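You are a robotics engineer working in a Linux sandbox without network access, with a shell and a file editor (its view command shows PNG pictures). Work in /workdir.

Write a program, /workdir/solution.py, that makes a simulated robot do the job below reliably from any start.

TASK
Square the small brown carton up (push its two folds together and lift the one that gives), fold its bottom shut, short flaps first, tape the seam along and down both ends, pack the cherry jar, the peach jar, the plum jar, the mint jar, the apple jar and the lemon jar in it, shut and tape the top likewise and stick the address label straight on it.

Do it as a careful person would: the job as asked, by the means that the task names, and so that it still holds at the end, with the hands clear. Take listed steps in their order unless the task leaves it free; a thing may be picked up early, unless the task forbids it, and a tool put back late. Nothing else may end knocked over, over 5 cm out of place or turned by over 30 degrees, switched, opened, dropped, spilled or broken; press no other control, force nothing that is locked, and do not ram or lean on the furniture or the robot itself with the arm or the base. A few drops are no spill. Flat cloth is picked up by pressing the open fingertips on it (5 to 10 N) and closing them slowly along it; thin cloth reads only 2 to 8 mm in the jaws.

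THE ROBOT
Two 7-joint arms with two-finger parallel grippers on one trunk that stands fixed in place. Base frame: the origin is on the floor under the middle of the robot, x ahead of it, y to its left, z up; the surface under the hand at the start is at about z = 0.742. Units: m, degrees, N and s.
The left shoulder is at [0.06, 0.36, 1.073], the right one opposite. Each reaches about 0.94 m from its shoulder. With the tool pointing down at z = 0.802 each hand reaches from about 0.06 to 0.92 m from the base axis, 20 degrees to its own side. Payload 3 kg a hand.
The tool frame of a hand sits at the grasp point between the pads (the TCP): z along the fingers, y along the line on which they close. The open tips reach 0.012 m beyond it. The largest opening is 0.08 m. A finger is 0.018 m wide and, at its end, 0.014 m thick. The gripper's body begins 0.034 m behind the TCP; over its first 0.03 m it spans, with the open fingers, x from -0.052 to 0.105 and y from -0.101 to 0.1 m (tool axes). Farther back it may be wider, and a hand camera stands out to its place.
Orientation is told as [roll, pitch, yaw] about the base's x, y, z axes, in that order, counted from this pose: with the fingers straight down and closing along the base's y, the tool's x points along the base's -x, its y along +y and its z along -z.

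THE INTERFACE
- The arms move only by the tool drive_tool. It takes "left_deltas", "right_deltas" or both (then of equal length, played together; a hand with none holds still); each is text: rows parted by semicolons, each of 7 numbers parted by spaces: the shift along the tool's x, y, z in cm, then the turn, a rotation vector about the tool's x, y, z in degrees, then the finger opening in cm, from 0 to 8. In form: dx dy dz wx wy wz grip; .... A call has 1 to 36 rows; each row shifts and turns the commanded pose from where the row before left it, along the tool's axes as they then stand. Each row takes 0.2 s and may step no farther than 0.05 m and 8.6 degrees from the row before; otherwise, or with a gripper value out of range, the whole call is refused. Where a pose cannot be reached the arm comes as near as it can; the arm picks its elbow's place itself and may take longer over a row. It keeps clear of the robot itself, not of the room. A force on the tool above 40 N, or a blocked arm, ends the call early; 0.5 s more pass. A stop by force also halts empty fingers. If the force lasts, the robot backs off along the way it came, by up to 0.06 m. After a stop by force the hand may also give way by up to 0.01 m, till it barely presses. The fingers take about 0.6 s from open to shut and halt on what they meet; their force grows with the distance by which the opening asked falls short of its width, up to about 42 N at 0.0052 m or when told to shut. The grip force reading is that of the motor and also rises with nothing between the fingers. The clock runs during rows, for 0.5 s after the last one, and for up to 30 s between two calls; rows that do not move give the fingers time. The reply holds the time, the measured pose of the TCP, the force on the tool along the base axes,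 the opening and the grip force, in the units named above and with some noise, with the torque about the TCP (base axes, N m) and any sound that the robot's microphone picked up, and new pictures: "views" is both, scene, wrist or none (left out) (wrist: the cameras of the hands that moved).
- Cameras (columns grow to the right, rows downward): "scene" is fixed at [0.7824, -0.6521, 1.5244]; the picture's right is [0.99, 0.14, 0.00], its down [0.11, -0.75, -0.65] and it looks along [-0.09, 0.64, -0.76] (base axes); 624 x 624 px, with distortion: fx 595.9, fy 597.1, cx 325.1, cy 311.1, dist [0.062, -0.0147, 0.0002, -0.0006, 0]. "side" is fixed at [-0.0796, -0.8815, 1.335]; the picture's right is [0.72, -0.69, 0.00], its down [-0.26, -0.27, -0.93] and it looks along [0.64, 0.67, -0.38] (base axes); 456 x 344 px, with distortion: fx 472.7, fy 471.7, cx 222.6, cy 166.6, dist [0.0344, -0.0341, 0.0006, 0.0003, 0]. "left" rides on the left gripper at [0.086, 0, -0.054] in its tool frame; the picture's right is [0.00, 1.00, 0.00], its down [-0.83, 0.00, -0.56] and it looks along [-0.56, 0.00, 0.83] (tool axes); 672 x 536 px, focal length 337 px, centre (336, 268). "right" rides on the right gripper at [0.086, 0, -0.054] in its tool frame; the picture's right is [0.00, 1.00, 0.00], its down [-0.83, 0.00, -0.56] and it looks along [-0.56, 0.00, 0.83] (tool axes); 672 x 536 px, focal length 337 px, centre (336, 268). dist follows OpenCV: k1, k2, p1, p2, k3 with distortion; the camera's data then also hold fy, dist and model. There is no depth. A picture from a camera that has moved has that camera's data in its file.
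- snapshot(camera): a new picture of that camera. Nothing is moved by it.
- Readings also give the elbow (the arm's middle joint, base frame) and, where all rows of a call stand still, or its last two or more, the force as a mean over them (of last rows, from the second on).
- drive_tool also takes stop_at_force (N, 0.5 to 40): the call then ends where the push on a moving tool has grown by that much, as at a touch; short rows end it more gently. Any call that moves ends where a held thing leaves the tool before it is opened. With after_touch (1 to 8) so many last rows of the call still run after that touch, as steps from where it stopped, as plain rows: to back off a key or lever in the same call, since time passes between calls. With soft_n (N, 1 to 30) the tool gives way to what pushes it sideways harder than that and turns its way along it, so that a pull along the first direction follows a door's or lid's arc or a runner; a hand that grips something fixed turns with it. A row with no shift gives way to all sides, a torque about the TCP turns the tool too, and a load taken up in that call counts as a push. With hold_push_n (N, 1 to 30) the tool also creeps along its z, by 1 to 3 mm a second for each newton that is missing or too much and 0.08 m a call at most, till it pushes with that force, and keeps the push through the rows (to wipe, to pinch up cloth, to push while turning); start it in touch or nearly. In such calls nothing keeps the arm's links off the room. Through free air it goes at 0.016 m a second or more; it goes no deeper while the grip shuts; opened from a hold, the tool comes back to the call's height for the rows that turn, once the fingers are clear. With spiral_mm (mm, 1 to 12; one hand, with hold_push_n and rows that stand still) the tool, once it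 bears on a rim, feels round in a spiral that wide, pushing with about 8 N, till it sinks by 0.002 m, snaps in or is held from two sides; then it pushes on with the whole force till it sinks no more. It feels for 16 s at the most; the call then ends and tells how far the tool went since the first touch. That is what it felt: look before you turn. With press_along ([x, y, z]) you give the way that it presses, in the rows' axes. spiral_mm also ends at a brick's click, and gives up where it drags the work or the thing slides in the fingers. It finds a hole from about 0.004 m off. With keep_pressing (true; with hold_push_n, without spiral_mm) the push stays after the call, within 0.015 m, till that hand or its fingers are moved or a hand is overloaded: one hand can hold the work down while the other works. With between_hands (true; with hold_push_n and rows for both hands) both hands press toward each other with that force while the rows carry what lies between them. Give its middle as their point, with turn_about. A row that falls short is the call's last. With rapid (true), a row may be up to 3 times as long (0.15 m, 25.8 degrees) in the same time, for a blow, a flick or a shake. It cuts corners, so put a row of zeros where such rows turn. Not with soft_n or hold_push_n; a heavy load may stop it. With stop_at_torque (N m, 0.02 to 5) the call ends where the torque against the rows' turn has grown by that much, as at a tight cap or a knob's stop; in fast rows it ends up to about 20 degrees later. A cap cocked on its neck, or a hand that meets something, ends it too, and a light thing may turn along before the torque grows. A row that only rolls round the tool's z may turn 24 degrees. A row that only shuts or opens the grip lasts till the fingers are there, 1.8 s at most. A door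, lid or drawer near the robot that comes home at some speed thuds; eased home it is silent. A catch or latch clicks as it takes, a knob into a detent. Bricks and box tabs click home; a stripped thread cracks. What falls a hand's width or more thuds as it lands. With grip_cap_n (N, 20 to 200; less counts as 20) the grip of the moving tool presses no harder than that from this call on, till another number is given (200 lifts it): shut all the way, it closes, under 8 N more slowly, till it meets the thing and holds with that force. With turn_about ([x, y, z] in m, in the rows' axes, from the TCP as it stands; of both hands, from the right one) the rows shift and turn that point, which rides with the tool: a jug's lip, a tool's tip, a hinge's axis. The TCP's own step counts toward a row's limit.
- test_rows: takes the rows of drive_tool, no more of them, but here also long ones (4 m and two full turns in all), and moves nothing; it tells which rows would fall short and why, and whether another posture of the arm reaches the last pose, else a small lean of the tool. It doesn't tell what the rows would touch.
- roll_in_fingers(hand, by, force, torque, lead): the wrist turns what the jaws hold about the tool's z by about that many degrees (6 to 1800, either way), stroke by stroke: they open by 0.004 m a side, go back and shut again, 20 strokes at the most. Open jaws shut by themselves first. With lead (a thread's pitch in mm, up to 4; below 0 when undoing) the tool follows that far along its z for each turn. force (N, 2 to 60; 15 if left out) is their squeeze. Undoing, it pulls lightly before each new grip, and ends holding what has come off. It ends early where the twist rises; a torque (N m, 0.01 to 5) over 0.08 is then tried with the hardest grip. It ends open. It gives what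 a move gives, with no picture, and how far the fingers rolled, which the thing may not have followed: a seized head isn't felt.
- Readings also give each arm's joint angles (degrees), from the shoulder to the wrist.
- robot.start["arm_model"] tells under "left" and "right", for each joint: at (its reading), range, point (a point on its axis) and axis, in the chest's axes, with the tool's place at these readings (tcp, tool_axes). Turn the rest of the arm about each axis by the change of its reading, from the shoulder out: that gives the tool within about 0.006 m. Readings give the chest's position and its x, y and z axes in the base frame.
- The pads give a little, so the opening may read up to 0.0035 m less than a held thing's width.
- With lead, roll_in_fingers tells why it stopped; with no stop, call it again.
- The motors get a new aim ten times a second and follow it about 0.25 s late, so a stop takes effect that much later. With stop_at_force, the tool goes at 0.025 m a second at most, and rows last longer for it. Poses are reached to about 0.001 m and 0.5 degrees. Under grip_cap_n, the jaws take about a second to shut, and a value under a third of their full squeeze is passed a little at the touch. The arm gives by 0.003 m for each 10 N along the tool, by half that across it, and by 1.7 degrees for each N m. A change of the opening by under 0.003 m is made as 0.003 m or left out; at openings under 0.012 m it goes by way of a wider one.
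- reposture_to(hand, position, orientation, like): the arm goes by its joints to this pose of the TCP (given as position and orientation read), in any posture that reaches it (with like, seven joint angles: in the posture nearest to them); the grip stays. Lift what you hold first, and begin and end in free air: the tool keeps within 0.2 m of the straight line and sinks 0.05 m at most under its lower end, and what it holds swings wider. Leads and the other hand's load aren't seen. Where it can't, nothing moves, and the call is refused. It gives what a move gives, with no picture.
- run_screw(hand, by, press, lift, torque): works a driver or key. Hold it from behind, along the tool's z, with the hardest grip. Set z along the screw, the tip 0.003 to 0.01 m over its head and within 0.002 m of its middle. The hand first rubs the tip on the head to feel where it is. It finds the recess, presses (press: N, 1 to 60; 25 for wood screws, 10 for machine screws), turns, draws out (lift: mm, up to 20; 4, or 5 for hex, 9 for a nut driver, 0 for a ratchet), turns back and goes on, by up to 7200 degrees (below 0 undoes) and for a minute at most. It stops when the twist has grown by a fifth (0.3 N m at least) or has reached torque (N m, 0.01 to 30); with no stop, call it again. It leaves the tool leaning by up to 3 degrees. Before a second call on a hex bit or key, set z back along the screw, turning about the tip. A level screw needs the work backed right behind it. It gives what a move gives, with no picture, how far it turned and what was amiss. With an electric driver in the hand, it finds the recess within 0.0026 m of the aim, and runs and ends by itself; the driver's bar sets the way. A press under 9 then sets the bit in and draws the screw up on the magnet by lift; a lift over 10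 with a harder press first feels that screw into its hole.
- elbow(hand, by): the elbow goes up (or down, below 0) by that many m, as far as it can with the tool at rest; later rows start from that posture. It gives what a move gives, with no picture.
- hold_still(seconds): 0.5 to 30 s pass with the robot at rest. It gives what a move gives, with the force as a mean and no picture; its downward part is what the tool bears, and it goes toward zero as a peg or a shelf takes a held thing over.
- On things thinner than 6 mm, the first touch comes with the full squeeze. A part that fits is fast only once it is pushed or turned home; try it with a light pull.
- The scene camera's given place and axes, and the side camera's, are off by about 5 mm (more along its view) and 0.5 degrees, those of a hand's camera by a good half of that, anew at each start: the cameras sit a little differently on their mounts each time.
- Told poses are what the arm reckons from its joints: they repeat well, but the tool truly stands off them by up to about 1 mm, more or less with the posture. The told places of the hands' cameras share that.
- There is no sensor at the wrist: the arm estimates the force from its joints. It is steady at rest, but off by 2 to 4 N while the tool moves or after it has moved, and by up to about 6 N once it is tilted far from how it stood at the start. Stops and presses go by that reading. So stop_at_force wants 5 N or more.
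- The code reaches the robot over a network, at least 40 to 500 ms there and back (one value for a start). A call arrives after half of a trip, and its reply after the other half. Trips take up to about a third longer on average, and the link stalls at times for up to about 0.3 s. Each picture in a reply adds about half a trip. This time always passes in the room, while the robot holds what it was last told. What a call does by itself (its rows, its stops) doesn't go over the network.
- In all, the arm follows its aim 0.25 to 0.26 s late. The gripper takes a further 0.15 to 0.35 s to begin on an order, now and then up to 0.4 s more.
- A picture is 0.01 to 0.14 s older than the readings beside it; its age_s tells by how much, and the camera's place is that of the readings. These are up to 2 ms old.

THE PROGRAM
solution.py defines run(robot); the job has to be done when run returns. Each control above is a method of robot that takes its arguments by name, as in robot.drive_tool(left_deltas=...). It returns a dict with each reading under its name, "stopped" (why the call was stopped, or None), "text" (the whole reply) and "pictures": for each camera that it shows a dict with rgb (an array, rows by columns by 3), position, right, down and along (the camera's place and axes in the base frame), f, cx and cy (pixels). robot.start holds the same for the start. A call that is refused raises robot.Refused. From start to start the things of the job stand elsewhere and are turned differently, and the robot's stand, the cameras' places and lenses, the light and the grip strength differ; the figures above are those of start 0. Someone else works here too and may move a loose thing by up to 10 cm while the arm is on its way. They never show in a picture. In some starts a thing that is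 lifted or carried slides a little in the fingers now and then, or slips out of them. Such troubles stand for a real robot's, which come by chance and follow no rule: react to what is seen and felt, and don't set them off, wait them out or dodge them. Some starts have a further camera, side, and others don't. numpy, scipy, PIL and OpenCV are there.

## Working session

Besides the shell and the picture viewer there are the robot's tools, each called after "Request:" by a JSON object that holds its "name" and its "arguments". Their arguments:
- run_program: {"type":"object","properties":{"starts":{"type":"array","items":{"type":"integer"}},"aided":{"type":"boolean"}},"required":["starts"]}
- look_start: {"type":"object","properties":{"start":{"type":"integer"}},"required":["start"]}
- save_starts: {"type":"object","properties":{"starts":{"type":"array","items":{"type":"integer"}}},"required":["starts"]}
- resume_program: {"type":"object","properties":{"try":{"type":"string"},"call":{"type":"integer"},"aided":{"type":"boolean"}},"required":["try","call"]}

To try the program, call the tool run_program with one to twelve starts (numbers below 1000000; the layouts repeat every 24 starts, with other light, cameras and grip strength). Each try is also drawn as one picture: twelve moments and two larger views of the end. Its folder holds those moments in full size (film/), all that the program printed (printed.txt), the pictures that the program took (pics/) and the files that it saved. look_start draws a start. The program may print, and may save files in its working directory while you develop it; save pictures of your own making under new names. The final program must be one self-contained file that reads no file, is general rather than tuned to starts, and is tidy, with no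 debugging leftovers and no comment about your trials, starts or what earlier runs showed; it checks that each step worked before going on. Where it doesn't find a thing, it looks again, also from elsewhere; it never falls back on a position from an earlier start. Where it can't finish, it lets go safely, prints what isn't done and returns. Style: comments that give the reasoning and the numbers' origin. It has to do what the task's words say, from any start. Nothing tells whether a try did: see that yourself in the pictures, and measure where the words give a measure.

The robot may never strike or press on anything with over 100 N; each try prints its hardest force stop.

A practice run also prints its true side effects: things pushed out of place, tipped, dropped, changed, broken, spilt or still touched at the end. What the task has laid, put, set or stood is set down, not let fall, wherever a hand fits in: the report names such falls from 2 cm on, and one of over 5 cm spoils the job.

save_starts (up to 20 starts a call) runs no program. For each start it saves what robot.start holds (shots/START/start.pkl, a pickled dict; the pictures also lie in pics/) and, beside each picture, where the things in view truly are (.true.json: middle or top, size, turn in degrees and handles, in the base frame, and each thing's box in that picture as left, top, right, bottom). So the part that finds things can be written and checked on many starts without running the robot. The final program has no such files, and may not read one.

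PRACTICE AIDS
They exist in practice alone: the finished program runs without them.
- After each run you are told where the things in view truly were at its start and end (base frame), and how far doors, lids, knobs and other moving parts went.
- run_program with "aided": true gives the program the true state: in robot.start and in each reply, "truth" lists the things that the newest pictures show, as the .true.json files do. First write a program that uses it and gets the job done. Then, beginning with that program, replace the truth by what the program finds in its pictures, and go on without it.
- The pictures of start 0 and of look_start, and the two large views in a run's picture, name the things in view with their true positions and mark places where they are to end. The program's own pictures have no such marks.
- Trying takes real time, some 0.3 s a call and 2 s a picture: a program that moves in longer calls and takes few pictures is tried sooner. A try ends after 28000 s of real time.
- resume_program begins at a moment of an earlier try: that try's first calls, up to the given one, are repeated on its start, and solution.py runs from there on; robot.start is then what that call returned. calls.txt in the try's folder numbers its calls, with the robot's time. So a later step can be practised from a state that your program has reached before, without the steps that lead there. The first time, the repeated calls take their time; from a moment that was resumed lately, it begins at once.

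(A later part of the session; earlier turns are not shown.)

```bash
cd /workdir; sed -n 1,430p src/f_job.py
```

```text
# ---------------------------------------------------------------- the job

# Survey stations: x, distance to each side, z, yaw (camera outward), roll (outward), pitch.
STATIONS = ((0.70, 0.225, 1.05, 0, 0, 0), (0.68, 0.225, 1.05, 0, 0, 22), (0.70, 0.27, 1.04, 90, 15, 0))
# Where the jars go, in the task's order: a, n, the hand's yaw and lean, and the side to which the jar is
# then pushed. The hand cannot reach the corners, and the middle ones go first, while there is room for it.
SLOTS = ((0, -0.027, -50, 0, 0), (0, 0.027, -50, 0, 0), (0.05, 0.015, 0, 5, 1),
         (0.05, -0.015, 0, 5, 0), (-0.05, -0.015, 180, 5, -1), (-0.05, 0.015, 180, 5, 0))
# Postures with the right hand at the carton's near end and the left one at its far end, the elbows apart.
NEAR_END, FAR_END = (0, 0, 35, 135, 15, 30, -6), (-5, 30, 30, 90, -5, 50, -130)


class Job:
    def __init__(self, robot):
        self.arms, self.room = Arms(robot), Room()
        self.flat, self.angle = None, 2.0  # the lying carton and how far it is open
        self.work = None                   # where it is to stand
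        self.box, self.skew = None, 0.0    # the standing carton and how far it is out of square
        self.spread = (-85, -85)           # the angles at which its long flaps rest
        self.packed = []                   # the places of the jars in it
        self.gun_home = None               # where the tape gun was gripped, while it is held
        self.hold = GunHold()

    def withdraw(self, *hands):
        """Up, and back to the hand's own side."""
        for hand in hands:
            self.arms.go(hand, self.arms.aim[hand].raised_to(0.98))
            y = min(self.work.origin[1] + 0.38 * SIDE[hand], self.room.wall - 0.22)
            self.arms.repose(hand, Pose((0.52, y, 1.07), DOWN, 8))

    def flank(self):
        """Both hands over the standing carton's sides, cameras outward. The one nearer its middle goes first."""
        box = self.box
        for hand in sorted(HANDS, key=lambda hand: abs(box.local(self.arms.aim[hand].place)[1])):
            self.arms.repose(hand, Pose(box.at(0, 0.14 * SIDE[hand], 0.16), box.down(-90 * SIDE[hand]), 8))

    # ------------------------------------------------------------ finding things

    def survey(self):
        arms = self.arms
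        views = [arms.view(hand, arms.reply["pictures"][hand]) for hand in HANDS]
        for hand in HANDS:  # the readings are rounded; from here on the aims are known exactly
            arms.repose(hand, arms.aim[hand], arms.reply[hand + "_joint angles"])
        # The carton lies where both hands reach; the stations are laid round it.
        middle = locate(views, lying_outline, cardness, TABLE, (0.69, 0.03, 0), (0.12, 0.15), 24)[0].origin[1]
        for shift in (vec(0, 0, 0), vec(-0.06, 0.03, 0.03), vec(0.02, -0.04, -0.03)):
            for x, across, z, yaw, roll, pitch in STATIONS:
                arms.both(lambda hand: [Pose(shift + (x, middle - 0.02 + SIDE[hand] * across, z),
                                             down(-SIDE[hand] * yaw, SIDE[hand] * roll, pitch), 8)], wait=1)
                views += arms.look(*HANDS)
            missing = self.read_room(views, middle)
            if not missing:
                return self.choose_work_place()
            views = views[-2 * len(STATIONS):]
        raise Trouble("not found: " + ", ".join(missing))

    def read_room(self, views, middle):
        """Finds everything in the survey's pictures and returns what is missing."""
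        room = self.room
        lids = name_jars(gather_lids(views, (0.76, middle), (0.25, 0.55)), list(JAR_TINTS))
        self.arms.mounts = fit_mounts([group for group in lids.values() if len(group) > 1])
        for view in views:
            view.remount(self.arms.mounts[view.hand])
        room.jars = {name: lid_place(group) for name, group in lids.items()}
        shares = {}
        self.flat, _, shares["carton"] = locate(views, lying_outline, cardness, TABLE, (0.69, middle, 0), 0.13, 24)
        room.gun, _, shares["tape gun"] = locate(views, gun_outline, redness, GUN_Z, (0.7, middle + 0.35, 0), 0.16, 36,
                                                 [0.012], [0.003])
        room.label, _, shares["label"] = locate(views, label_outline, whiteness, LABEL_Z, (0.78, middle - 0.36, 0), 0.19, 42)
        room.leaflet, _, shares["leaflet"] = locate(views, leaflet_outline, greyness, TABLE, (0.87, middle, 0), (0.06, 0.1), 6)
        room.front, right, room.wall = table_edges(views, middle)
        room.right = min(right, room.label.origin[1] - 0.06)  # the feeder stands on the table
        return [name for name, share in shares.items() if share < 0.35] + [
            name + " jar" for name in JAR_TINTS if len(lids.get(name, ())) < 2]

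    def choose_work_place(self):
        """At the table's edge and turned by 20 degrees, both arms get round the carton, the gun too.

        Of those places it takes the one nearest the middle that leaves the hands clear of gun and feeder.
        """
        def merit(box):
            poses = [fold_pose(box, hand, -88) + 0.025 * SIDE[hand] * box.left for hand in HANDS]
            poses += [clamp_pose(hand, box.at(-0.068, 0, 0.05), box.heading, 0, -0.025) for hand in HANDS]
            poses += [fold_pose(box, "right", 90), rim_pose(box, 0, -0.068, 38),
                      clamp_pose("right", box.origin + (0.07, 0, 0.084), 10, 90, -0.01)]
            free = min(self.room.room_for(pose, self.room.jars) for pose in poses)
            return min(free, 0.015) - 0.02 * abs(box.origin[1] - 0.02)

        self.work = max((Frame(self.room.front + 0.068, y, 20, UPRIGHT) for y in np.arange(-0.01, 0.131, 0.01)), key=merit)

    def find_lying(self, views, angle, spread):
        flat, (angle,), share = locate(views, lying_outline, cardness, TABLE, self.flat.pose, 0.12, 18, [angle], [spread])
        if share > 0.4:
            self.flat, self.angle = flat, angle
        return share > 0.4

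    def look_at_lying(self, angle, spread):
        """Both cameras look in from above the folds."""
        arms = self.arms
        for shift in (0, -0.05, 0.04):
            flat = self.flat
            arms.together({hand: [arms.aim[hand].raised_to(0.93)] for hand in HANDS})
            poses = {"left": Pose(flat.at(shift, 0.15, 0.24), flat.down(-90), 8),
                     "right": Pose(flat.at(shift, -0.17, 0.24), flat.down(0, 15), 8)}
            for hand in sorted(HANDS, key=lambda hand: abs(flat.local(arms.aim[hand].place)[1])):
                arms.repose(hand, poses[hand])
            arms.together({hand: [pose] for hand, pose in poses.items()})
            views = arms.look(*HANDS)
            self.room.notice_jars(views, flat.origin[:2], (0.22, 0.42))
            if self.find_lying(views, angle, spread):
                return
        raise Trouble("the lying carton is not to be seen")

    def find_box(self, views, flaps):
        """Fits the standing carton, its long flaps at about these angles. Returns their angles, or None."""
        skew, spread = (0, 0.1) if min(flaps) > 60 else (self.skew, 3)  # shut flaps hold it square
        box, (*angles, skew), share = locate(views, top_outline, cardness, self.box.origin[2], self.box.pose, 0.12, 15,
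                                             [*flaps, skew], [8, 8, spread])
        if share < 0.4:
            return None
        self.box, self.skew = box, skew
        return angles

    def side_views(self, failure, hands=HANDS, lift=0.0):
        """The hands' cameras look in from the sides, from another place each time that they are asked."""
        for a, h in ((0, 0.15), (-0.04, 0.2), (0.04, 0.18)):
            box = self.box
            self.arms.together({hand: [Pose(box.at(a, 0.13 * SIDE[hand], h + lift), box.down(-90 * SIDE[hand]), 8)]
                                for hand in hands}, wait=1)
            yield self.arms.look(*hands)
        raise Trouble(failure)

    def look_at_box(self, flaps, hands=HANDS):
        fits = (self.find_box(views, flaps) for views in self.side_views("the standing carton is not to be seen", hands))
        return next(filter(None, fits))

    def look_at_open_box(self, lean):
        """Makes sure that the carton stands square, with its flaps up. From high up the fingers hide none of them."""
        self.flank()
        for views in self.side_views("the carton is not seen to stand open and square", lift=0.08):
            box, (_, skew), share = locate(views, rim_outline, cardness, self.box.origin[2], self.box.pose, 0.12, 21,
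                                           [lean, 0], [4, 5])
            if share > 0.65 and abs(skew) < 8:
                self.box = box
                return

    # ------------------------------------------------------------ jars

    def hand_for(self, name):
        return "left" if self.room.jars[name][1] > self.work.origin[1] else "right"

    def keep_out(self):
        """Where the carton or the hands will come down to a jar's height."""
        zones = [(self.work, (-0.165, 0.165), (-0.09, 0.09)), (self.work, (-0.115, 0.125), (-0.16, 0.16)),
                 (self.work, (-0.09, -0.045), (-0.195, 0.195)),  # the cameras, when the carton is turned over
                 (self.room.gun, (0.03, 0.07), (-0.055, 0.055))]
        if self.box is None:
            zones += [(self.flat, (-FLAT_DEPTH, FLAT_DEPTH), (-FOLD, FOLD)), (self.flat, (-0.101, 0.101), (0, FOLD + 0.08)),
                      (self.flat, (-0.025, 0.025), (-FOLD - 0.1, FOLD + 0.165))]
        return zones

    def in_the_way(self, lid, margin=0.006):
        return any(outside(lid, *zone) < JAR_R + margin for zone in self.keep_out())

    def packable(self, hand, name, lid):
        return all(self.room.jar_grip(hand, name, lid, [PACK_GRIP], [lean]) for lean in (0, 5))

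    def clear_the_table(self):
        """Sets aside the jars that are in the way, and those that an upright hand cannot take. Near ones go first."""
        for _ in range(2 * len(JAR_TINTS)):
            jars = self.room.jars
            due = [name for name, lid in jars.items()
                   if self.in_the_way(lid) or not self.packable(self.hand_for(name), name, lid)]
            if not due:
                return
            self.carry(min(due, key=lambda name: jars[name][0]), self.set_aside)
        raise Trouble("the jars cannot be cleared away")

    def carry(self, name, errand, *details):
        """Runs an errand with a jar and tells whether it got there. One that slips out is looked for."""
        arms, hand = self.arms, self.hand_for(name)
        if arms.aim[other(hand)].place[2] < 1.05:
            self.withdraw(other(hand))
        with suppress(Slipped):
            errand(hand, name, *details)
            return True
        below = self.room.jars[name] = vec(*arms.aim[hand].place[:2], TABLE + JAR_H)
        arms.go(hand, arms.aim[hand].raised_to(TRANSIT), arms.aim[hand].raised_to(TRANSIT + 0.05).opened(8))
        for yaw in (0, -90, 20, -60):
            arms.repose(hand, Pose((min(below[0], 0.75), below[1], TRANSIT + 0.08), down(yaw * SIDE[hand]), 8))
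            if name in self.room.notice_jars(arms.look(hand), below[:2], 0.2, self.is_packed):
                return False
        raise Trouble(f"the {name} jar slipped out and is not to be seen standing")

    def free_spot(self, hand, name, lean, height):
        """The nearest free place to the table's front on the hand's side, with the yaw to set a jar down there."""
        room, side = self.room, SIDE[hand]
        spots = [vec(x, y, TABLE + JAR_H) for x in np.arange(room.front + 0.045, 0.82, 0.01)
                 for y in np.arange(room.right + 0.04, room.wall - 0.1, 0.01) if side * (y - self.work.origin[1]) > 0]
        spots.sort(key=lambda spot: spot[0] + 0.4 * side * spot[1])
        for space in (0.022, 0.012):
            for spot in spots:
                foot = spot + circle(JAR_R, 12) - JAR_H * Z
                if self.in_the_way(spot, 0.012) or room.clearance(foot, [name]) < space:
                    continue
                grip = room.jar_grip(hand, name, spot, [height], [lean])
                if grip and self.packable(hand, name, spot):
                    return spot, grip[0]
        raise Trouble(f"no room for the {name} jar")

    def swing_to(self, hand, place, yaw, lean, **options):
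        """Moves an upright hand, turning it the way round that its last joint allows."""
        start = self.arms.aim[hand]
        goal = upright_grip(place, yaw, lean, start.grip)
        twist = yaw_of(hand, goal) - yaw_of(hand, start)
        halfway = Pose((start.place + goal.place) / 2, turn(Z, -twist / 2) @ goal.axes, start.grip)
        self.arms.go(hand, *([halfway] if abs(twist) > 90 else []), goal, **options)

    def take_jar(self, hand, name, heights, leans):
        """Looks at the jar from close above, grips it and lifts it. Returns the grip's lean and height."""
        arms, room = self.arms, self.room
        arms.go(hand, arms.aim[hand].raised_to(TRANSIT).opened(JAR_OPEN))
        hover = 0.06
        for _ in range(8):
            lid = room.jars[name]
            slides = (0, 0.02, -0.02, 0.04, -0.04, 0.06, -0.06)  # from under a roof it is drawn out level
            grip = next(filter(None, (room.jar_grip(hand, name, lid, heights, leans, slide) for slide in slides)), None)
            if not grip:
                raise Cramped(f"no way to grip the {name} jar")
            yaw, lean, height, way_out = grip
            self.swing_to(hand, vec(*lid[:2], TRANSIT) + way_out, yaw, lean)
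            arms.go(hand, upright_grip(lid + hover * Z + way_out, yaw, lean, JAR_OPEN), step=0.03, wait=1)
            seen = room.notice_jars(arms.look(hand), lid[:2], 0.14, self.is_packed)
            moved = norm(room.jars[name] - lid) > 0.008
            if name in seen and hover < 0.1 and not moved:
                pose = upright_grip(room.jars[name] + height * Z, yaw, lean, JAR_OPEN)
                with suppress(Trouble):  # a finger that meets the lid stops the hand
                    arms.go(hand, pose.raised_to(lid[2] + 0.025) + way_out, pose + way_out, pose, step=0.012, wait=1)
                    arms.set_grip(hand, 0, grip_cap_n=200)
                    if self.holds_jar(hand):
                        drawn = pose.opened(0) + 0.003 * Z
                        arms.go(hand, drawn, drawn + way_out, drawn + way_out + 0.017 * Z, step=0.01)
                    if self.holds_jar(hand):
                        return lean, height
                arms.set_grip(hand, JAR_OPEN)
                arms.go(hand, (pose + way_out).raised_to(arms.aim[hand].place[2]), pose + way_out + 0.05 * Z, step=0.012)
            hover = 0.06 if name in seen else min(hover + 0.08, 0.25)  # from higher up it sees more
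            arms.go(hand, arms.aim[hand].raised_to(TRANSIT))
        raise Trouble(f"the {name} jar cannot be picked up")

    def holds_jar(self, hand):
        return abs(self.arms.opening(hand) - 2 * JAR_R) < 0.006

    def is_packed(self, place):
        return any(norm(self.box.local(place)[:2] - slot) < 0.025 for slot in self.packed)

    def set_aside(self, hand, name):
        arms = self.arms
        lean, height = self.take_jar(hand, name, (PARK_GRIP, PACK_GRIP), sorted(range(-44, 45, 4), key=abs))
        spot, yaw = self.free_spot(hand, name, lean, height)
        # The jar's foot passes over the feeder, or over the spread flaps.
        carry = (UPRIGHT + 0.03 if self.room.carton else LABEL_Z + 0.015) + JAR_H + height
        arms.go(hand, arms.aim[hand].raised_to(carry), step=0.03)
        self.swing_to(hand, vec(*spot[:2], carry), yaw, lean, step=0.03)
        pose = upright_grip(spot + height * Z, yaw, lean, 0)
        arms.go(hand, pose + 0.02 * Z, step=0.02)
        arms.go(hand, pose, step=0.005, wait=1)
        arms.set_grip(hand, JAR_OPEN)
        arms.go(hand, arms.aim[hand].raised_to(TRANSIT), step=0.025)
        self.room.jars[name] = spot

    # ------------------------------------------------------------ squaring up

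    def square_up(self):
        """Pushes the folds together and lifts the right one, whose hinge lies higher, till the walls stand upright."""
        # The fingers' edges are set at the two hinges; a carton that stays flat is tried a little higher or lower.
        for left, right in ((0.0034, 0.0095), (0.0027, 0.0085), (0.0042, 0.0105), (0.0027, 0.0105)):
            for _ in range(3):
                self.clear_the_table()
                self.look_at_lying(self.angle, 0.1 if self.angle < 5 else 6)
                if not any(map(self.in_the_way, self.room.jars.values())):
                    break
            risen = True
            with suppress(Trouble):  # after a stop by force the cameras tell how far it got
                risen = self.open_by_folds({"left": left, "right": right})
            self.arms.both(lambda hand: [self.arms.aim[hand] + 0.02 * SIDE[hand] * self.flat.left + 0.005 * Z], step=0.006)
            if risen:
                self.look_at_lying(28, 8)
                if self.angle > 18:
                    return
        raise Trouble("the carton stays flat")

    def open_by_folds(self, heights):
        arms, flat = self.arms, self.flat

        def follow(angles, push, **options):
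            poses = [squeeze_poses(flat, angle, push(angle), heights) for angle in angles]
            arms.both(lambda hand: [pose[hand] for pose in poses], wait=1, **options)

        beside = squeeze_poses(flat, 2, -0.015, heights)
        arms.both(lambda hand: [beside[hand].raised_to(0.9), beside[hand] + 0.015 * Z], step=0.03)
        follow([2], lambda angle: -0.015, step=0.004)
        follow([2], lambda angle: 0.012, step=0.004)  # about 22 N

        def push(angle):
            return np.interp(angle, [8, 20, 40], [0.012, 0.006, 0.002])

        follow(range(4, 35, 2), push, step=0.01)
        # If the walls have risen, the folds are now 0.345 m apart; a carton that lifts like a plank keeps its 0.36.
        span = norm(arms.reading("left").world(vec(-0.009, 0, TIP)) - arms.reading("right").world(vec(0, -0.04, TIP)))
        opened = span < 0.351
        if opened:
            follow(range(36, 93, 2), push, step=0.01)
            follow([92], lambda angle: -0.012, step=0.003)  # the hook gets off the wall's top before it sinks
            follow(range(89, 19, -3), lambda angle: -0.012, step=0.02)
        else:
            follow(range(32, 1, -3), push, step=0.01)
        return opened

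    def stand_bottom_up(self):
        """Stands the carton on its top flaps and opens it past square, since its creases spring back by 48 degrees."""
        arms, flat = self.arms, self.flat
        self.withdraw("right")
        # The upper wall's bottom flap is pinched in line with the carton's balance point.
        offset = -HALF_W * cos(self.angle)
        crease = flat.at(-WALL_H / 2, FOLD - HALF_L + offset, 0.0055 + 2 * HALF_W * sin(self.angle))

        def carrying(place, dip, grip=0):
            return Pose(place, flat.down(-90, PINCH_TWIST, dip - 90), grip)

        # The hand dips by 25 degrees to keep its body off the table. The carton gives way by 6 mm as the flap bends up.
        pinch = carrying(crease + (PINCH - 0.006) * (Z * sin(20) - flat.along * cos(20)), 25, 8)
        ready = pinch - 0.05 * flat.along
        arms.repose("left", carrying(ready.place + 0.14 * Z, 90))
        arms.go("left", carrying(ready.place + 0.1 * Z, 50, 8), ready + 0.03 * Z, ready)
        arms.go("left", pinch, step=0.015, wait=1)
        self.pinch_flap("left")

        def hanging(dip):
            """The carton is above the jars by the time that it swings out of the place where it lay."""
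            free = np.interp(dip, [25, 64], [0.015, JAR_H + 0.012])
            return carrying(vec(*pinch.place[:2], TABLE + free + (PINCH + WALL_H + FLAP) * sin(dip) + 0.09 * cos(dip)), dip)

        box = Frame(*self.work.pose, BOTTOM_UP)
        angle = 39  # it was opened to 88, and off its side its weight no longer holds it shut
        stand = shear_pose(box, "left", angle, offset, 0)
        arms.go("left", *map(hanging, range(25, 91, 13)), stand + (JAR_H + 0.016) * Z, stand + 0.02 * Z, step=0.025, swing=6)
        arms.go("left", stand - 0.003 * Z, step=0.004, wait=2)
        reach = np.clip(arms.reading("left").place[2] - BOTTOM_UP, PINCH - 0.004, PINCH + 0.01)
        self.box = box

        offsets = {"left": offset, "right": -0.02}  # away from the sharp corner, where a finger would not fit in

        def shear(angles, lean=22, hands=HANDS, **options):
            arms.together({hand: [shear_pose(box, hand, each, offsets[hand], lean, reach) for each in angles]
                           for hand in hands}, **options)

        shear([angle], 10, ["left"], swing=5)  # any more and the stiff crease would tip the carton
        pinch = shear_pose(box, "right", angle, offsets["right"], 14, reach).opened(6.6)
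        arms.repose("right", pinch + 0.08 * Z - 0.03 * box.left)
        arms.go("right", pinch + 0.045 * Z, pinch, step=0.015, wait=1)
        self.pinch_flap("right")
        # The corners stop at 135 degrees; then the flaps begin to twist the fingers open.
        shear(np.linspace(angle, 128, 20), wait=1)
        pinched = sum(map(arms.opening, HANDS))
        for each in range(137, 153, 3):
            shear([each], wait=2)
            if sum(map(arms.opening, HANDS)) > pinched + 0.001:
                break
        shear([each], wait=25)  # the set grows for some seconds
        shear(np.linspace(each, 88, 13))
        shear([88], lean=18, wait=1)
        for hand in ("right", "left"):
            arms.set_grip(hand, 4)
        arms.both(lambda hand: [arms.aim[hand] + 0.07 * Z + 0.04 * SIDE[hand] * box.left], step=0.025)

    def pinch_flap(self, hand):
        self.arms.set_grip(hand, 0, grip_cap_n=25)
        if not 0.0015 < self.arms.opening(hand) < 0.012:
            raise Trouble("the fingers missed the flap")

    # ------------------------------------------------------------ folding

    def splay(self, lean):
        """Bends the long flaps, which lean out by about that much, out of the way. From 150 degrees they spring back to level."""
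        self.look_at_open_box(lean)
        arms, box = self.arms, self.box
        arms.both(lambda hand: [splay_pose(box, hand, 12) + 0.06 * Z, splay_pose(box, hand, 12)], step=0.025)
        arms.both(lambda hand: [splay_pose(box, hand, angle) for angle in range(0, -151, -10)], wait=8)
        arms.both(lambda hand: [splay_pose(box, hand, angle) for angle in range(-135, -59, 15)]
                  + [splay_pose(box, hand, -60) + 0.08 * Z])
        self.spread = self.look_at_box((-85, -85))
        if max(self.spread) > -60:
            raise Trouble("a long flap does not stay out of the way")

    def fold_shut(self, deepest):
        """Short flaps first, then the long ones. The right hand is left holding both of these down."""
        arms, box = self.arms, self.box
        # The short flaps are overbent, both at once so that the carton stays put; they then rest at about 60 degrees.
        start = {hand: crease_pose(box, self.skew, hand, -24) for hand in HANDS}
        arms.repose("right", start["right"] + 0.1 * Z, NEAR_END)
        arms.repose("left", start["left"] + 0.1 * Z, FAR_END)
        arms.both(lambda hand: [start[hand] + 0.05 * Z, start[hand]], step=0.025)
        arms.both(lambda hand: [crease_pose(box, self.skew, hand, angle) for angle in np.linspace(0, deepest, 12)], wait=12)
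        arms.both(lambda hand: [crease_pose(box, self.skew, hand, angle) for angle in np.arange(deepest, 29, -15)]
                  + [crease_pose(box, self.skew, hand, 30) + 0.1 * Z])
        self.spread = self.look_at_box(self.spread)

        # The right fingers hold both short flaps down on the wall's edge, which also anchors the carton.
        box = self.box
        hold = rim_pose(box, 0, -0.079, 10)
        arms.together({"left": [Pose(box.at(-0.02, 0.2, 0.15), box.down(-90, -30), 8)], "right": [hold + 0.1 * Z]})
        arms.go("right", hold + 0.05 * Z, hold + 0.004 * Z, step=0.015, wait=2)
        arms.press("right", -Z, 0.006)
        self.fold_long_flap("left", self.spread[0], 0.006)
        arms.go("right", hold + 0.05 * Z - 0.02 * box.left)
        _, rest = self.look_at_box((90, self.spread[1]), ["right"])

        # Now the left hand is the anchor. It stands up on its pads meanwhile, or the carton would tip.
        box = self.box
        anchor = [rim_pose(box, -0.025, 0.04, lean) - 0.006 * Z for lean in (40, 30, 20, 10)]
        arms.go("left", *anchor, swing=5)
        self.fold_long_flap("right", rest, 0.003)
        arms.go("left", *anchor[::-1], swing=5)
        # The right hand turns about its near finger till the far one lies on the left flap, and frees the left hand.
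        pressing, pivot = arms.aim["right"], box.at(-0.012, 0.05 - HALF_W, CARD / 2)
        twisted = pressing.turned(turn(Z, 33), pivot)
        arms.go("right", *[pressing.turned(turn(Z, angle) @ turn(box.left, -3), pivot) for angle in (0, 8, 16, 24, 33)])
```

```bash
cd /workdir; sed -n 431,840p src/f_job.py
```

```text
        arms.go("right", twisted, twisted - 0.0065 * Z, step=CREEP, swing=1, wait=2)
        shut = fold_pose(box, "left", 90)
        arms.go("left", shut + 0.01 * box.left + 0.015 * Z, shut + 0.12 * box.left + 0.08 * Z)
        if min(self.look_at_box((90, 90), ["left"])) < 72:
            raise Trouble("the long flaps are not shut")

    def fold_long_flap(self, hand, rest, press):
        box = self.box
        beside = fold_pose(box, hand, rest) + 0.025 * SIDE[hand] * box.left
        self.arms.go(hand, beside + 0.06 * Z, beside)
        self.arms.go(hand, *[fold_pose(box, hand, angle) for angle in np.linspace(rest, 76, 17)])
        # At 90 degrees the flap lands hard on the short ones.
        self.arms.go(hand, fold_pose(box, hand, 83), fold_pose(box, hand, 90), fold_pose(box, hand, 90) - press * Z,
                     step=CREEP, wait=2)

    # ------------------------------------------------------------ taping

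    def grip_gun(self):
        """Finds the gun, makes sure from close above that it still lies there, and grips its handle."""
        arms, room = self.arms, self.room

        def find(views):
            gun, _, share = locate(views, gun_outline, redness, GUN_Z, room.gun.pose, 0.12, 21, [0.012], [0.003])
            if share < 0.4:
                return False
            stays, room.gun = norm(gun.origin - room.gun.origin) < 0.015, gun
            return stays

        for shift in (0, -0.04, 0.02, -0.02, 0):
            views = []
            for a, n, yaw in ((0.04, -0.05, -90), (0.05, 0, -180)):
                arms.repose("left", Pose(room.gun.at(a + shift, n, 0.21), room.gun.down(yaw), 8))
                views += arms.look("left")
            if not find(views):
                continue
            pose = Pose(room.gun.at(*GUN_GRIP), room.gun.axes @ GunHold().axes, 5)
            arms.go("left", pose.opened(8) + 0.08 * Z, step=0.03, wait=1)
            if find(arms.look("left")):
                arms.go("left", pose + 0.05 * Z, pose + 0.006 * Z, step=0.015)
                arms.go("left", pose, step=CREEP, wait=2)
                arms.set_grip("left", 0, grip_cap_n=200)
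                if abs(arms.opening("left") - GUN_HANDLE) < 0.004:
                    self.gun_home, self.hold = pose.opened(0), GunHold()
                    return
            arms.go("left", arms.aim["left"].opened(5), pose + 0.2 * Z, step=0.025)
        raise Trouble("the tape gun cannot be picked up")

    def over_gun(self, tilt):
        """Between the gun's place and the carton, where the wrist has room to turn it."""
        return Pose((0.62, self.box.origin[1] + 0.25, 1.1), turn(Y, tilt) @ self.gun_home.axes, 0)

    def fetch_gun(self):
        """Brings it nose down to the near end. If it has turned in the fingers, it is laid back and taken anew."""
        arms = self.arms
        for _ in range(4):
            self.grip_gun()
            seated = hub_rim(arms.picture("left"))
            try:
                arms.shift("left", 0.02 * Z, step=0.01)
                arms.shift("left", 0.15 * Z, step=0.03)
                arms.go("left", self.over_gun(35), self.hold.pose(self.box, -0.128, 0.06, 90, 0.08))
                if np.median(abs(hub_rim(arms.picture("left")) - seated)) < 15:  # pixels: 4 degrees or 3 mm
                    return
                self.put_gun_back()
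            except Slipped:
                self.gun_home = None
                arms.go("left", arms.aim["left"].opened(8).raised_to(1.0))
        raise Trouble("the tape gun does not stay in the fingers")

    def put_gun_back(self):
        """It comes down from high up, because its nose may hang low."""
        arms, home = self.arms, self.gun_home - self.hold.slid * self.room.gun.along
        arms.go("left", arms.aim["left"].raised_to(1.08))
        arms.go("left", self.over_gun(30), home + 0.17 * Z)
        arms.go("left", home + 0.02 * Z, step=0.015)
        arms.go("left", home, step=0.006, wait=2)
        arms.set_grip("left", 5)
        self.gun_home = None
        arms.shift("left", 0.2 * Z)

    def roll(self, *path, **options):
        """Leads the gun's roller through points (a, h, pitch)."""
        self.arms.go("left", *[self.hold.pose(self.box, *point) for point in path], **options)

    def pin_carton(self):
        """The right hand holds it by the top of its wall, beside the seam, with about 20 N."""
        arms, hold = self.arms, rim_pose(self.box, 0, -0.068, 38)
        arms.go("right", arms.aim["right"] + 0.02 * Z, hold + 0.025 * Z, hold + 0.006 * Z, step=0.02, wait=1)
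        arms.go("right", hold - 0.0075 * Z, step=CREEP, wait=2)

    def roll_on_wall(self, a, heights, pitch, force):
        """From a, the roller goes in to the end wall and along it. Returns where it touched and whether tape stuck.

        Tape that sticks is heard to rip off the roll. That takes some 4 N at the roller, which is all that
        a grip of 25 N can give through so long a lever. So a weak hand is turned askew on the handle:
        its fingers then wedge it, with a leverage that grows by 3 % for each degree.
        """
        arms, hold, inward = self.arms, self.hold, -np.sign(a)

        def lag():
            return -inward * arms.lag("left", hold.roller) @ self.box.along

        def wanted():
            """The arm gives by about 0.27 mm for each newton, and by 1.7 degrees for each newton metre."""
            return force * (0.00027 + np.radians(1.7) * (arms.aim["left"].axes @ hold.roller)[2] ** 2)

        self.roll((a, heights[0], pitch), step=0.004, wait=2)
        free = lag()
        touch, aim = a + inward * np.array(arms.press("left", inward * self.box.along, wanted(), hold.roller))
        # Each newton at the roller takes 6 N of grip, or 10 degrees.
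        hold.askew = -inward * np.clip(10 * (force - arms.reply["left_grip_force"] / 6.2), 0, 18)
        self.roll((aim, heights[0], pitch), swing=1.5, wait=1)
        arms.sounds = ""
        for h in heights[1:]:
            aim += inward * np.clip(wanted() + free - lag(), -0.001, 0.0015)
            self.roll((aim, h, pitch), step=0.005, wait=1)
        return touch, "rip" in arms.sounds

    def lay_strip(self, force):
        """Up the near wall, along the seam and down the far wall, where the blade cuts the tape."""
        arms, hold, roll = self.arms, self.hold, self.roll
        end, heights = HALF_L + CARD / 2 + ROLLER_R, np.linspace(-0.011, -TAIL, 5)
        for more in (0, 0.5, 1):
            roll((-end - 0.02, 0.03, 90), (-end - 0.02, -TAIL, 74))
            near, stuck = self.roll_on_wall(-end - 0.012, heights[::-1], 74, force + more)
            # Eased off, the fingers pull the handle straight; it has then rocked out by about its width times the angle.
            hold.slid, hold.askew = hold.slid + GUN_HANDLE * sin(abs(hold.askew)), 0
            roll((near, heights[0], 74), step=0.005, wait=3)
            # Under load the roller locks on the edge, so it is eased round it.
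            roll((near + 0.003, 0.001, 78), (near + 0.005, 0.009, 85), (near + 0.011, 0.015, 92),
                 (near + 0.021, 0.018, 100), step=0.008, swing=4, wait=2)
            if stuck:
                break
        else:
            raise Trouble("the tape does not take")
        top = 0.018 - arms.press("left", -Z, 0.003, hold.roller)[1]
        roll((near + 0.044, top, 100), step=0.008, wait=1)
        self.pin_carton()  # the tape now holds the flaps
        # The gun tips back on the way: below 135 degrees its blade would cut the tape at the far wall.
        # The arm's reach, and lower down the leaflet, allow no more than 143.
        far = near + 2 * end
        roll((0, top, 104), (0.046, top, 118), (far - 0.029, top, 143), step=0.012, swing=5)
        roll((far - 0.016, top - 0.001, 143), (far - 0.004, top, 143), (far + 0.006, 0.004, 143), step=0.005)
        wall, _ = self.roll_on_wall(far + 0.009, heights, 143, force)
        # Tipped forward, the blade meets the tape. The roller eases off and goes on a little, which keeps that taut.
        arms.sounds = ""
        for k, pitch in enumerate(range(137, 116, -4)):
            roll((wall - 0.002 + 0.001 * k, -TAIL - 0.002 * (k + 1), pitch), swing=2, wait=2)
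            if "snap" in arms.sounds or norm(arms.lag("left")) > 0.006:  # or the gun's frame bears on the carton
                break
        roll((wall + 0.012, -TAIL, pitch), (wall + 0.014, 0.04, 115), step=0.02)
        roll((0.05, 0.08, 90, 0.1))

    def taped(self):
        """Looks at both ends, and tells whether tape covers the seam and runs down each of them."""
        arms, box = self.arms, self.box
        arms.shift("right", 0.1 * Z)
        self.flank()
        if min(self.look_at_box((90, 90))) < 72:
            raise Trouble("the tape does not hold the flaps")
        box = self.box
        arms.repose("right", Pose(box.at(-0.14, -0.01, 0.11), box.down(0, 10), 8), NEAR_END)
        arms.repose("left", Pose(box.at(0.14, 0.01, 0.11), box.down(-180, -10), 8), FAR_END)
        far, near = arms.look(*HANDS)
        self.flank()
        seam, end = [(a, CARD / 2) for a in np.linspace(-0.1, 0.1, 11)], HALF_L + CARD / 2
        depths = (-0.01, -0.018, -0.026, -0.034)  # the other strip's tails may reach up to here
        found = [tape_contrast([far, near], box, seam), tape_contrast([near], box, [(-end, h) for h in depths]),
                 tape_contrast([far], box, [(end, h) for h in depths])]
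        return all((contrasts > 0.1).mean() > 0.7 for contrasts in found)  # tape gives 0.3, bare card 0

    def tape(self):
        for again in (0, 1):
            if again:
                self.arms.go("right", rim_pose(self.box, 0, -0.068, 38) + 0.08 * Z)
                self.pin_carton()
            self.fetch_gun()
            self.lay_strip(5.2 + again)
            self.put_gun_back()
            if self.taped():
                return
        raise Trouble("the tape does not cover the seam and both ends")

    # ------------------------------------------------------------ turning over

    def turn_over(self):
        """Both hands lay the carton on its far end; then the left one lifts it upright by a flap."""
        arms, box, work = self.arms, self.box, self.work
        # The hands clamp it near the end that comes up, so that they stay high over the table.
        start, heading = box.at(-0.068, 0, -0.024), 10
        lying = vec(work.origin[0] + 0.07, work.origin[1], TABLE + HALF_L + CARD / 2 + 0.068)
        rim = FLAP + WALL_H - 0.023  # from the clamp to the open flaps' edges

        def clamp(*stages, **options):
            arms.both(lambda hand: [clamp_pose(hand, *stage) for stage in stages], **options)

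        for hand, like in (("left", (15, 25, 0, 125, 120, 70, -160)), ("right", (-10, 45, 20, 90, 65, 85, -130))):
            arms.repose(hand, clamp_pose(hand, start + 0.15 * Z, box.heading, 0, -0.04), like)
        clamp((start, box.heading, 0, -0.025), (start, box.heading, 0, -0.008), step=0.025)
        clamp((start, box.heading, 0, 0.005), step=0.003, wait=2)  # about 9 N
        arc = []
        for roll in np.linspace(0, 90, 13):
            place = start + (lying - start) * roll / 90
            place[2] = TABLE + 0.02 + (lying[2] - TABLE) * sin(roll) + rim * cos(roll)
            arc.append((place, box.heading + (heading - box.heading) * roll / 90, roll, 0.005))
        clamp(*arc, step=0.02)
        clamp((lying, heading, 90, 0.005), step=0.005, wait=2)
        clamp((lying, heading, 90, -0.006), step=0.004)
        clamp((lying + 0.02 * Z, heading, 90, -0.03), (lying + 0.12 * Z, heading, 90, -0.05))
        self.withdraw("right")

        def carrying(place, yaw, roll, grip=0):
            return Pose(place, turn(Z, yaw) @ down(180, 0, roll - 90), grip)

        ahead = turn(Z, heading)
        pinch = carrying(lying + ahead @ vec(0.022 - rim, HALF_W, -0.058), heading, 0, 4)
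        arms.repose("left", Pose((0.48, work.origin[1] + 0.18, 1.08), down(-90), 4))
        arms.repose("left", pinch + ahead @ vec(-0.08, 0.02, 0.12), (50, 32, 0, 135, -120, 85, -14))
        arms.go("left", pinch - 0.05 * ahead[:, 0], pinch, step=0.02, wait=1)
        self.pinch_flap("left")
        stand, arc = work.at(0.01, HALF_W, FLAP - 0.022), []
        for roll in np.linspace(0, 90, 13):
            place = pinch.place + (stand - pinch.place) * roll / 90
            place[2] = TABLE + 0.025 + (pinch.place[2] - TABLE) * cos(roll) + (stand[2] - TABLE) * sin(roll)
            arc.append(carrying(place, heading + (work.heading - heading) * roll / 90, roll))
        arms.go("left", *arc, step=0.02)
        arms.go("left", carrying(stand, work.heading, 90), step=0.006, wait=2)
        arms.set_grip("left", 3)
        arms.shift("left", 0.1 * Z)
        self.box = work

    # ------------------------------------------------------------ packing

    def pack(self):
        self.room.carton = self.box
        for name, slot in zip(JAR_TINTS, SLOTS):
            for _ in range(4):
                try:
                    if self.carry(name, self.pack_jar, *slot):
                        break
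                except Cramped:  # it was moved to where only a leaning hand gets it
                    self.carry(name, self.set_aside)
            else:
                raise Trouble(f"the {name} jar does not get into the carton")
        self.flank()
        views = []
        for pair in self.side_views("not all the jars are seen to stand in the carton"):
            views += pair
            self.spread = self.find_box(pair, self.spread) or self.spread
            lids = gather_lids(views, self.box.origin[:2], 0.13, TABLE + 1.5 * CARD + JAR_H)
            if sum(self.room.in_carton(lid_place(group)) for group in lids) >= len(SLOTS):
                self.room.carton = None
                return

    def pack_jar(self, hand, name, a, n, yaw, lean, push):
        arms, side = self.arms, SIDE[hand]
        self.take_jar(hand, name, [PACK_GRIP], [lean])
        del self.room.jars[name]
        box = self.box
        yaw += box.heading

        def at(a, n, h, grip=0):
            return upright_grip(box.at(a, n, h), yaw, lean, grip)

        # The jar comes in from the side, between the short flaps. At the ends the floor is two cards thick.
        low = TABLE + (2 * CARD if a else CARD) + JAR_H + PACK_GRIP - UPRIGHT
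        arms.go(hand, arms.aim[hand].raised_to(TRANSIT), step=0.03)
        self.swing_to(hand, box.at(0.9 * a, 0.17 * side, 0.11), yaw, lean)
        arms.go(hand, at(0.9 * a, n, 0.11), at(a, n, 0.06), wait=1)
        arms.go(hand, at(a, n, low + 0.006), step=0.012, wait=1)
        arms.go(hand, at(a, n, low), step=0.003, wait=2)
        if not self.holds_jar(hand):
            raise Slipped(name)
        arms.set_grip(hand, 5.4)
        arms.shift(hand, 0.025 * Z, step=0.012)
        if push:
            arms.go(hand, at(a, n - 0.045 * push, low + 0.025), at(a, n - 0.045 * push, low), step=0.012, wait=1)
            arms.go(hand, at(a, 0.0115 * push, low), step=0.005, wait=2)
            arms.go(hand, at(a, 0.005 * push, low), at(a, 0.005 * push, low + 0.03), step=0.015)
        self.packed.append(vec(a, 0.048 * push if push else n))
        arms.go(hand, at(0.8 * a, 0, 0.11, JAR_OPEN))

    # ------------------------------------------------------------ the label

    def take_label(self):
        arms, room = self.arms, self.room
        for shift in (0, -0.04, 0.02, -0.02):
            label = room.label
            arms.repose("right", Pose(label.at(shift - 0.07, 0, 0.17), label.down(), 8))
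            label, _, share = locate(arms.look("right"), label_outline, whiteness, LABEL_Z, label.pose, 0.12, 21)
            if share < 0.6:
                continue
            room.label = label
            # Its near end sticks out of the feeder. It is pinched a little above its plane, so as not to lever it.
            slant = np.clip(label.heading - bearing("right", label.origin) - 5, 0, 20)  # or the wrist would not bend far enough
            pinch = label_pose(label.at(LABEL_BITE - LABEL_L / 2, 0, 0.004), label.heading, slant, 3)
            arms.repose("right", pinch - 0.06 * label.along + 0.12 * Z, (-70, 70, 63, 122, -150, 36, 0))
            arms.go("right", pinch - 0.04 * label.along, pinch, step=0.02, wait=1)
            arms.set_grip("right", 1.4)
            arms.set_grip("right", 0, grip_cap_n=25)
            arms.shift("right", 0.02 * Z, step=0.005)
            arms.shift("right", 0.04 * Z + 0.01 * label.along, step=0.008)
            arms.shift("right", 0.07 * Z + 0.01 * label.along, step=0.015)
            return slant
        raise Trouble("the label is not to be seen")

    def lay_label(self, slant):
        arms, box, free = self.arms, self.box, LABEL_L - LABEL_BITE

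        def laying(h, back=0.0, grip=0):
            """The label hangs at 46 degrees. Its far end lands first, and the hand sinks round that end."""
            chord = free - np.interp(h, [0.018, 0.05], [0.0025, 0.0005])
            a = LABEL_L / 2 - np.sqrt(chord ** 2 - min(h, 0.07) ** 2)
            return label_pose(box.at(a - back, LABEL_N, CARD / 2 + h), box.heading, slant, grip)

        arms.go("right", laying(0.13), laying(0.09), step=0.03, wait=2)
        arms.go("right", *map(laying, (0.07, 0.06, 0.05, 0.04, 0.03, 0.024, 0.019)), step=0.006, wait=1)
        # The glue holds on to the lower finger, which is therefore drawn out slowly, along the label.
        arms.set_grip("right", 1.2)
        arms.go("right", laying(0.019, 0.035, 1.2), step=0.004, wait=1)
        arms.go("right", label_pose(box.at(-0.12, LABEL_N, 0.14), box.heading, slant, 1.2))

    def dab_label(self):
        """From the middle outward, with about 10 N. Rubbing would drag the carton along."""
        arms, box = self.arms, self.box

        def dabbing(a, h, grip):
            return Pose(box.at(a, LABEL_N, CARD / 2 + TIP + h), box.down(), grip)

        heights = (0.012, *np.arange(0.005, -0.004, -CREEP), -0.003, -0.003, 0.012, 0.012)
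        arms.repose("right", dabbing(0, 0.15, 0))
        for grip in (0, 4):
            arms.go("right", dabbing(0, 0.02, grip), wait=2)
            arms.go("right", *[dabbing(0.016 * place, h, grip) for place in (0, 1, 2, 3, -1, -2, -3) for h in heights])
        arms.shift("right", 0.1 * Z)

    def stick_label(self):
        """A label that is not on the carton afterwards may have stayed on its feeder, and is looked for there."""
        for _ in range(3):
            self.withdraw("left")
            with suppress(Slipped):
                self.lay_label(self.take_label())
                self.dab_label()
            self.arms.go("right", self.arms.aim["right"].raised_to(0.98).opened(8))
            self.flank()
            self.look_at_box((90, 90))
            label, _, share = locate(self.arms.look(*HANDS), label_outline, whiteness, UPRIGHT + CARD / 2,
                                     (*self.box.at(0, LABEL_N)[:2], self.box.heading), 0.04, 21)
            if share > 0.5:
                self.withdraw(*HANDS)
                if abs(label.heading - self.box.heading) > 5:
                    raise Trouble("the label does not lie straight")
                return
        raise Trouble("the label does not get onto the carton")

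    # ------------------------------------------------------------ all of it

    def steps(self):
        return [("find the things", self.survey),
                ("square the carton up", self.square_up),
                ("stand it bottom up", self.stand_bottom_up),
                ("spread the long bottom flaps", lambda: self.splay(11)),  # the pinching has bent them
                ("fold the bottom shut", lambda: self.fold_shut(112)),
                ("tape the bottom", self.tape),
                ("turn the carton over", self.turn_over),
                ("spread the long top flaps", lambda: self.splay(0)),
                ("pack the jars", self.pack),
                ("fold the top shut", lambda: self.fold_shut(106)),  # the jars stop the short flaps sooner
                ("tape the top", self.tape),
                ("stick the label on", self.stick_label)]

    def let_go(self):
        """Lays the gun back, lowers whatever else is held till it bears on something, and takes the hands away."""
        arms, failures = self.arms, (Trouble, self.arms.robot.Refused)
        for hand in HANDS:
            arms.aim[hand] = arms.reading(hand).opened(arms.aim[hand].grip)
        with suppress(*failures):
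            if self.gun_home and arms.opening("left") > GUN_HANDLE / 2:
                arms.shift("left", -0.1 * arms.aim["left"].axes @ self.hold.roller, step=0.005)  # 2 cm off the carton
                self.put_gun_back()
        holding = [hand for hand in HANDS if arms.aim[hand].grip == 0 and arms.opening(hand) > 0.0015]
        with suppress(*failures):
            if holding:
                drop = min(arms.aim[hand].place[2] for hand in holding) - TABLE - 0.03
                arms.together({hand: [arms.aim[hand] - drop * Z] for hand in holding}, step=0.01, stop_at_force=6)
        for hand in HANDS:
            with suppress(*failures):
                arms.set_grip(hand, min(100 * arms.opening(hand) + 1.2, 8))
                arms.go(hand, arms.aim[hand].raised_to(1.05), step=0.015)


def run(robot):
    job = Job(robot)
    steps = job.steps()
    for index, (name, step) in enumerate(steps):
        try:
            step()
        except (Trouble, robot.Refused) as trouble:
            job.let_go()
            print(f"Stopped: {trouble}. Not done: {'; '.join(name for name, _ in steps[index:])}.")
            return
    print("The carton is packed, taped and labelled.")
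```

```bash
cd /workdir; cat L C D mk; echo; cat devtail.py
```

```text
#!/bin/bash
# L RUNDIR [filter]: show log ; L -s RUN: summary of all starts of a run
if [ "$1" = -s ]; then for d in /workdir/runs/$2_*; do echo "# $(basename $d)"; grep -E "${3:-==}" $d/log.txt | tail -${4:-1} | cut -c1-${W:-230}; done; exit; fi
d=$(ls -d /workdir/runs/$1); shift; cut -c1-${W:-230} $d/log.txt | ${@:-cat}
#!/bin/bash
# compact log: C RUNDIR FROM_PATTERN [sed range end]
sed -n "/$2/,${3:-\$}p" /workdir/runs/$1/log.txt | grep -v "^    cherr" | sed -E "s/ F [-0-9,]+//g; s/0\.([0-9]{3})/.\1/g; s/^([0-9]+) [a-z_]+:/\1 :/; s/STOP stopped in/STOP/; ${Q:+s/ q[-0-9,]+//g}" | cut -c1-${W:-200}
#!/bin/bash
# D RUNDIR: gun log, terse
grep -v "^    cherr" /workdir/runs/$1/log.txt | sed -E "s/ q[-0-9,]+//g; s/0\.([0-9]{3})/.\1/g; s/^([0-9]+) [a-z_]*:?/\1 /; s/\|l [-0-9.,]+ lag [-0-9.,]+ //; s/TRUTH box//; s/age.*//" | cut -c1-${W:-120}
#!/usr/bin/env python3
"""mk final | mk LAST [folder:step ...]   env: TRACE, LETGO, EXP=file"""
import sys,glob,pickle,os
src=''.join(open(f).read() for f in sorted(glob.glob('/workdir/src/*.py')))
if sys.argv[1]!='final':
    res=[(a.split(':')[0],int(a.split(':')[1])) for a in sys.argv[2:]]; E=os.environ
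    src+=open('/workdir/devtail.py').read()+f'\nLAST={int(sys.argv[1])}\nRESUME={res}\nLET_GO={bool(E.get("LETGO"))}\nTRACE={E.get("TRACE","")!r}\nEXP={open(E["EXP"]).read() if "EXP" in E else ""!r}\n'
    for r in res: print(r,'resume call',pickle.load(open('/workdir/runs/%s/ck%d.pkl'%r,'rb'))['n'])
compile(src,'solution.py','exec'); open('/workdir/solution.py','w').write(src)



# ================================================================ DEV
import sys, pickle, os, traceback, glob
np.set_printoptions(precision=4, suppress=True, linewidth=250)
_log = open("log.txt", "w")
def log(*a): print(*a, file=_log, flush=True)
def _pack(o):
    if isinstance(o, Frame): return ("F", *o.pose, o.origin[2])
    if isinstance(o, Pose): return ("P", o.place, o.axes, o.grip)
    if isinstance(o, dict): return {k: _pack(v) for k, v in o.items() if k not in ("robot", "pictures", "truth", "arms", "room", "hold")}
    return o
def _unpack(o):
    if isinstance(o, tuple) and o and isinstance(o[0], str): return {"F": Frame, "P": Pose}[o[0]](*o[1:])
    if isinstance(o, dict): return {k: _unpack(v) for k, v in o.items()}
    return o
def _where():
    f = sys._getframe(2); out = []
    while f and len(out) < 2:
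        if isinstance(f.f_locals.get("self"), Job) and f.f_code.co_name[0] != "<": out.append("%s:%d" % (f.f_code.co_name, f.f_lineno))
        f = f.f_back
    return " ".join(out[:1])
class Proxy:
    def __init__(s, r): s.r, s.start, s.Refused, s.n, s.T, s.job, s.hist = r, r.start, r.Refused, 0, {}, None, []; s.truth(r.start)
    def truth(s, rep):
        for t in rep.get("truth", []): s.T[t["name"].replace("small brown ", "")] = dict(t, n=s.n)
    def __getattr__(s, name):
        def call(**k):
            s.n += 1; w = _where(); rep = getattr(s.r, name)(**k); s.truth(rep)
            if name == "snapshot":
                if k["camera"] in HANDS: s.hist.append((s.n, k["camera"], {a: b for a, b in s.job.arms.reply.items() if a not in ("pictures", "truth")}, dict(s.T)))
                return rep
            hands = [k["hand"]] if "hand" in k else [h for h in HANDS if h + "_deltas" in k]
            line = "%d %s %s" % (s.n, w, "RP" if name == "reposture_to" else "")
            for h in hands:
                p = np.array(rep[h + "_position"]); lag = (p - (np.array(k["position"]) if "position" in k else s.job.arms.aim[h].place)) * 1000
                line += " |%s %.3f,%.3f,%.3f lag %.1f,%.1f,%.1f F %.0f,%.0f,%.0f g%.1f/%.0f q%s" % (h[0], *p, *lag, *rep[h + "_wrist_force"], rep[h + "_opening"] * 1000, rep[h + "_grip_force"], ",".join("%.0f" % q for q in rep[h + "_joint angles"]))
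            if "left" in hands and s.job.gun_home is not None and "position" not in k:
                from_ = s.job.arms.reply; s.job.arms.reply = rep; A = s.job.arms; line += " K%.0f ROL %.1f,%.1f,%.1f T%.2f" % (s.job.hold.askew, *(A.lag("left", s.job.hold.roller) @ s.job.box.axes * 1000), np.dot(rep["left_torque"], s.job.box.left)); A.reply = from_
            log(line, *[l for l in rep["text"].split("\n") if "heard" in l or "short by" in l], "STOP " + rep["stopped"] if rep["stopped"] else "")
            if TRACE and TRACE in w: log("       ", s.state())
            return rep
        return call
    def state(s, snap=True):
        if not s.T: return ""
        if snap: s.snapshot(camera="scene")
        T = s.T; out = "TRUTH"
        if "carton left wall" in T and "carton right wall" in T:
            l, r = (np.array(T["carton %s wall" % k]["centre"]) for k in ("left", "right")); c = (l + r) / 2
            out += " box %.4f %.4f %.4f psi %.1f age %d" % (*c, (np.degrees(np.arctan2(*(l - r)[1::-1])) + 90) % 180 - 90, s.n - min(T["carton %s wall" % k]["n"] for k in ("left", "right")))
        if "carton" in T: out += " ctn %s y%s t%s" % (T["carton"]["centre"], T["carton"]["yaw"], T["carton"]["tilt"])
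        if TRACE and "red tape gun" in T: g = T["red tape gun"]; return out.split("age")[0] + "GUN %s %s y%s t%s age %d" % (g["centre"], g["handles"][0], g["yaw"], g["tilt"], s.n - g["n"])
        out += " " + " ".join("".join(w[:2] for w in k.split()[1:3]) + " %.0f" % t["now"] for k, t in T.items() if "now" in t and t["n"] > s.n - 4)
        return out
    def things(s):
        return " ".join("%s %s%s" % (k[:5], ",".join("%.3f" % v for v in t.get("handles", [t["centre"]])[0]), " y%s t%s" % (t["yaw"], t["tilt"]) if "jar" not in k or t["tilt"] > 2 else "") for k, t in s.T.items() if "carton" not in k and "feeder" not in k and "yaw" in t)
_locate = locate
def locate(views, shape, *a, **k):
    F, extra, share = _locate(views, shape, *a, **k)
    log("  LOC %s %s %.4f %.4f %.1f" % (_where(), shape.__name__, *F.pose), np.round(extra, 3 if "gun" in shape.__name__ else 1), "share %.2f" % share)
    if "top" in shape.__name__ or "lying" in shape.__name__: log("     ", PROXY.state(PROXY.n > 8))
    return F, extra, share
_hub, _tc = hub_rim, tape_contrast
def hub_rim(v): r = _hub(v); log("  HUB", r); return r
def tape_contrast(*a): r = _tc(*a); log("  TAPE", np.round(r * 100)); return r
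_notice = Room.notice_jars
def _notice2(self, *a, **k):
    seen = _notice(self, *a, **k)
    log("  JARS", *["%s %s" % (n[:3], ",".join("%.1f" % v for v in (self.jars[n][:2] - PROXY.T[n + " jar"]["centre"][:2]) * 1000) if n + " jar" in PROXY.T else self.jars[n][:2]) for n in seen])
    return seen
Room.notice_jars = _notice2
def run(robot):
    global PROXY
    P = PROXY = Proxy(robot); first = 0
    if RESUME:
        cks = [(pickle.load(open("/workdir/runs/%s/ck%d.pkl" % r, "rb")), r) for r in RESUME]
        ck, (src, first) = min(cks, key=lambda c: sum(norm(np.subtract(c[0]["arms"]["reply"][h + "_position"], robot.start[h + "_position"])) for h in HANDS) + 1e-4 * abs(c[0]["arms"]["reply"]["clock"] - robot.start.get("clock", 0)))
        log("resumed from", src, first); P.n = ck["n"]; P.T = ck["T"]; P.start = ck["arms"]["reply"]
    job = P.job = Job(P)
    if RESUME:
        for o, k in ((job, "job"), (job.arms, "arms"), (job.room, "room")): o.__dict__.update(_unpack(ck[k]))
    try:
        if EXP: exec(EXP, dict(globals(), job=job, arms=job.arms, P=P, src=src if RESUME else None))
        for i, (name, step) in enumerate(job.steps()):
            if i < first: continue
            pickle.dump(dict(job=_pack(job.__dict__), arms=_pack(job.arms.__dict__), room=_pack(job.room.__dict__), n=P.n, T=P.T), open("ck%d.pkl" % i, "wb"))
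            if i > LAST: break
            log("== STEP %d %s (call %d, t %.0f)" % (i, name, P.n, job.arms.reply["clock"]))
            step()
            log("   ", P.state()); log("   ", P.things())
            if i == 0: log("    room", job.room.front, job.room.right, job.room.wall, "work", job.work.pose, "mounts", *job.arms.mounts.values(), "jars", *["%s %s" % (n[:3], p[:2]) for n, p in job.room.jars.items()])
        log("== END OK t %.0f" % job.arms.reply["clock"])
    except (Trouble, robot.Refused) as e:
        log("== TROUBLE", str(e)[:110], [f.name + ":%d" % f.lineno for f in traceback.extract_tb(e.__traceback__)][1:]); log("   ", P.state()); log("   ", P.things())
        if LET_GO: job.let_go()
    except Exception:
        log("== CRASH", traceback.format_exc())
    pickle.dump(P.hist, open("hist.pkl", "wb"))
```

```bash
cd /workdir; for s in 100 106; do echo "#### $s"; W=130 ./D runs/078_start$s | tail -60; done
```

```text
#### 100
#### 106grep: /workdir/runs/runs/078_start100/log.txt: No such file or directory
grep: /workdir/runs/runs/078_start106/log.txt: No such file or directory
```

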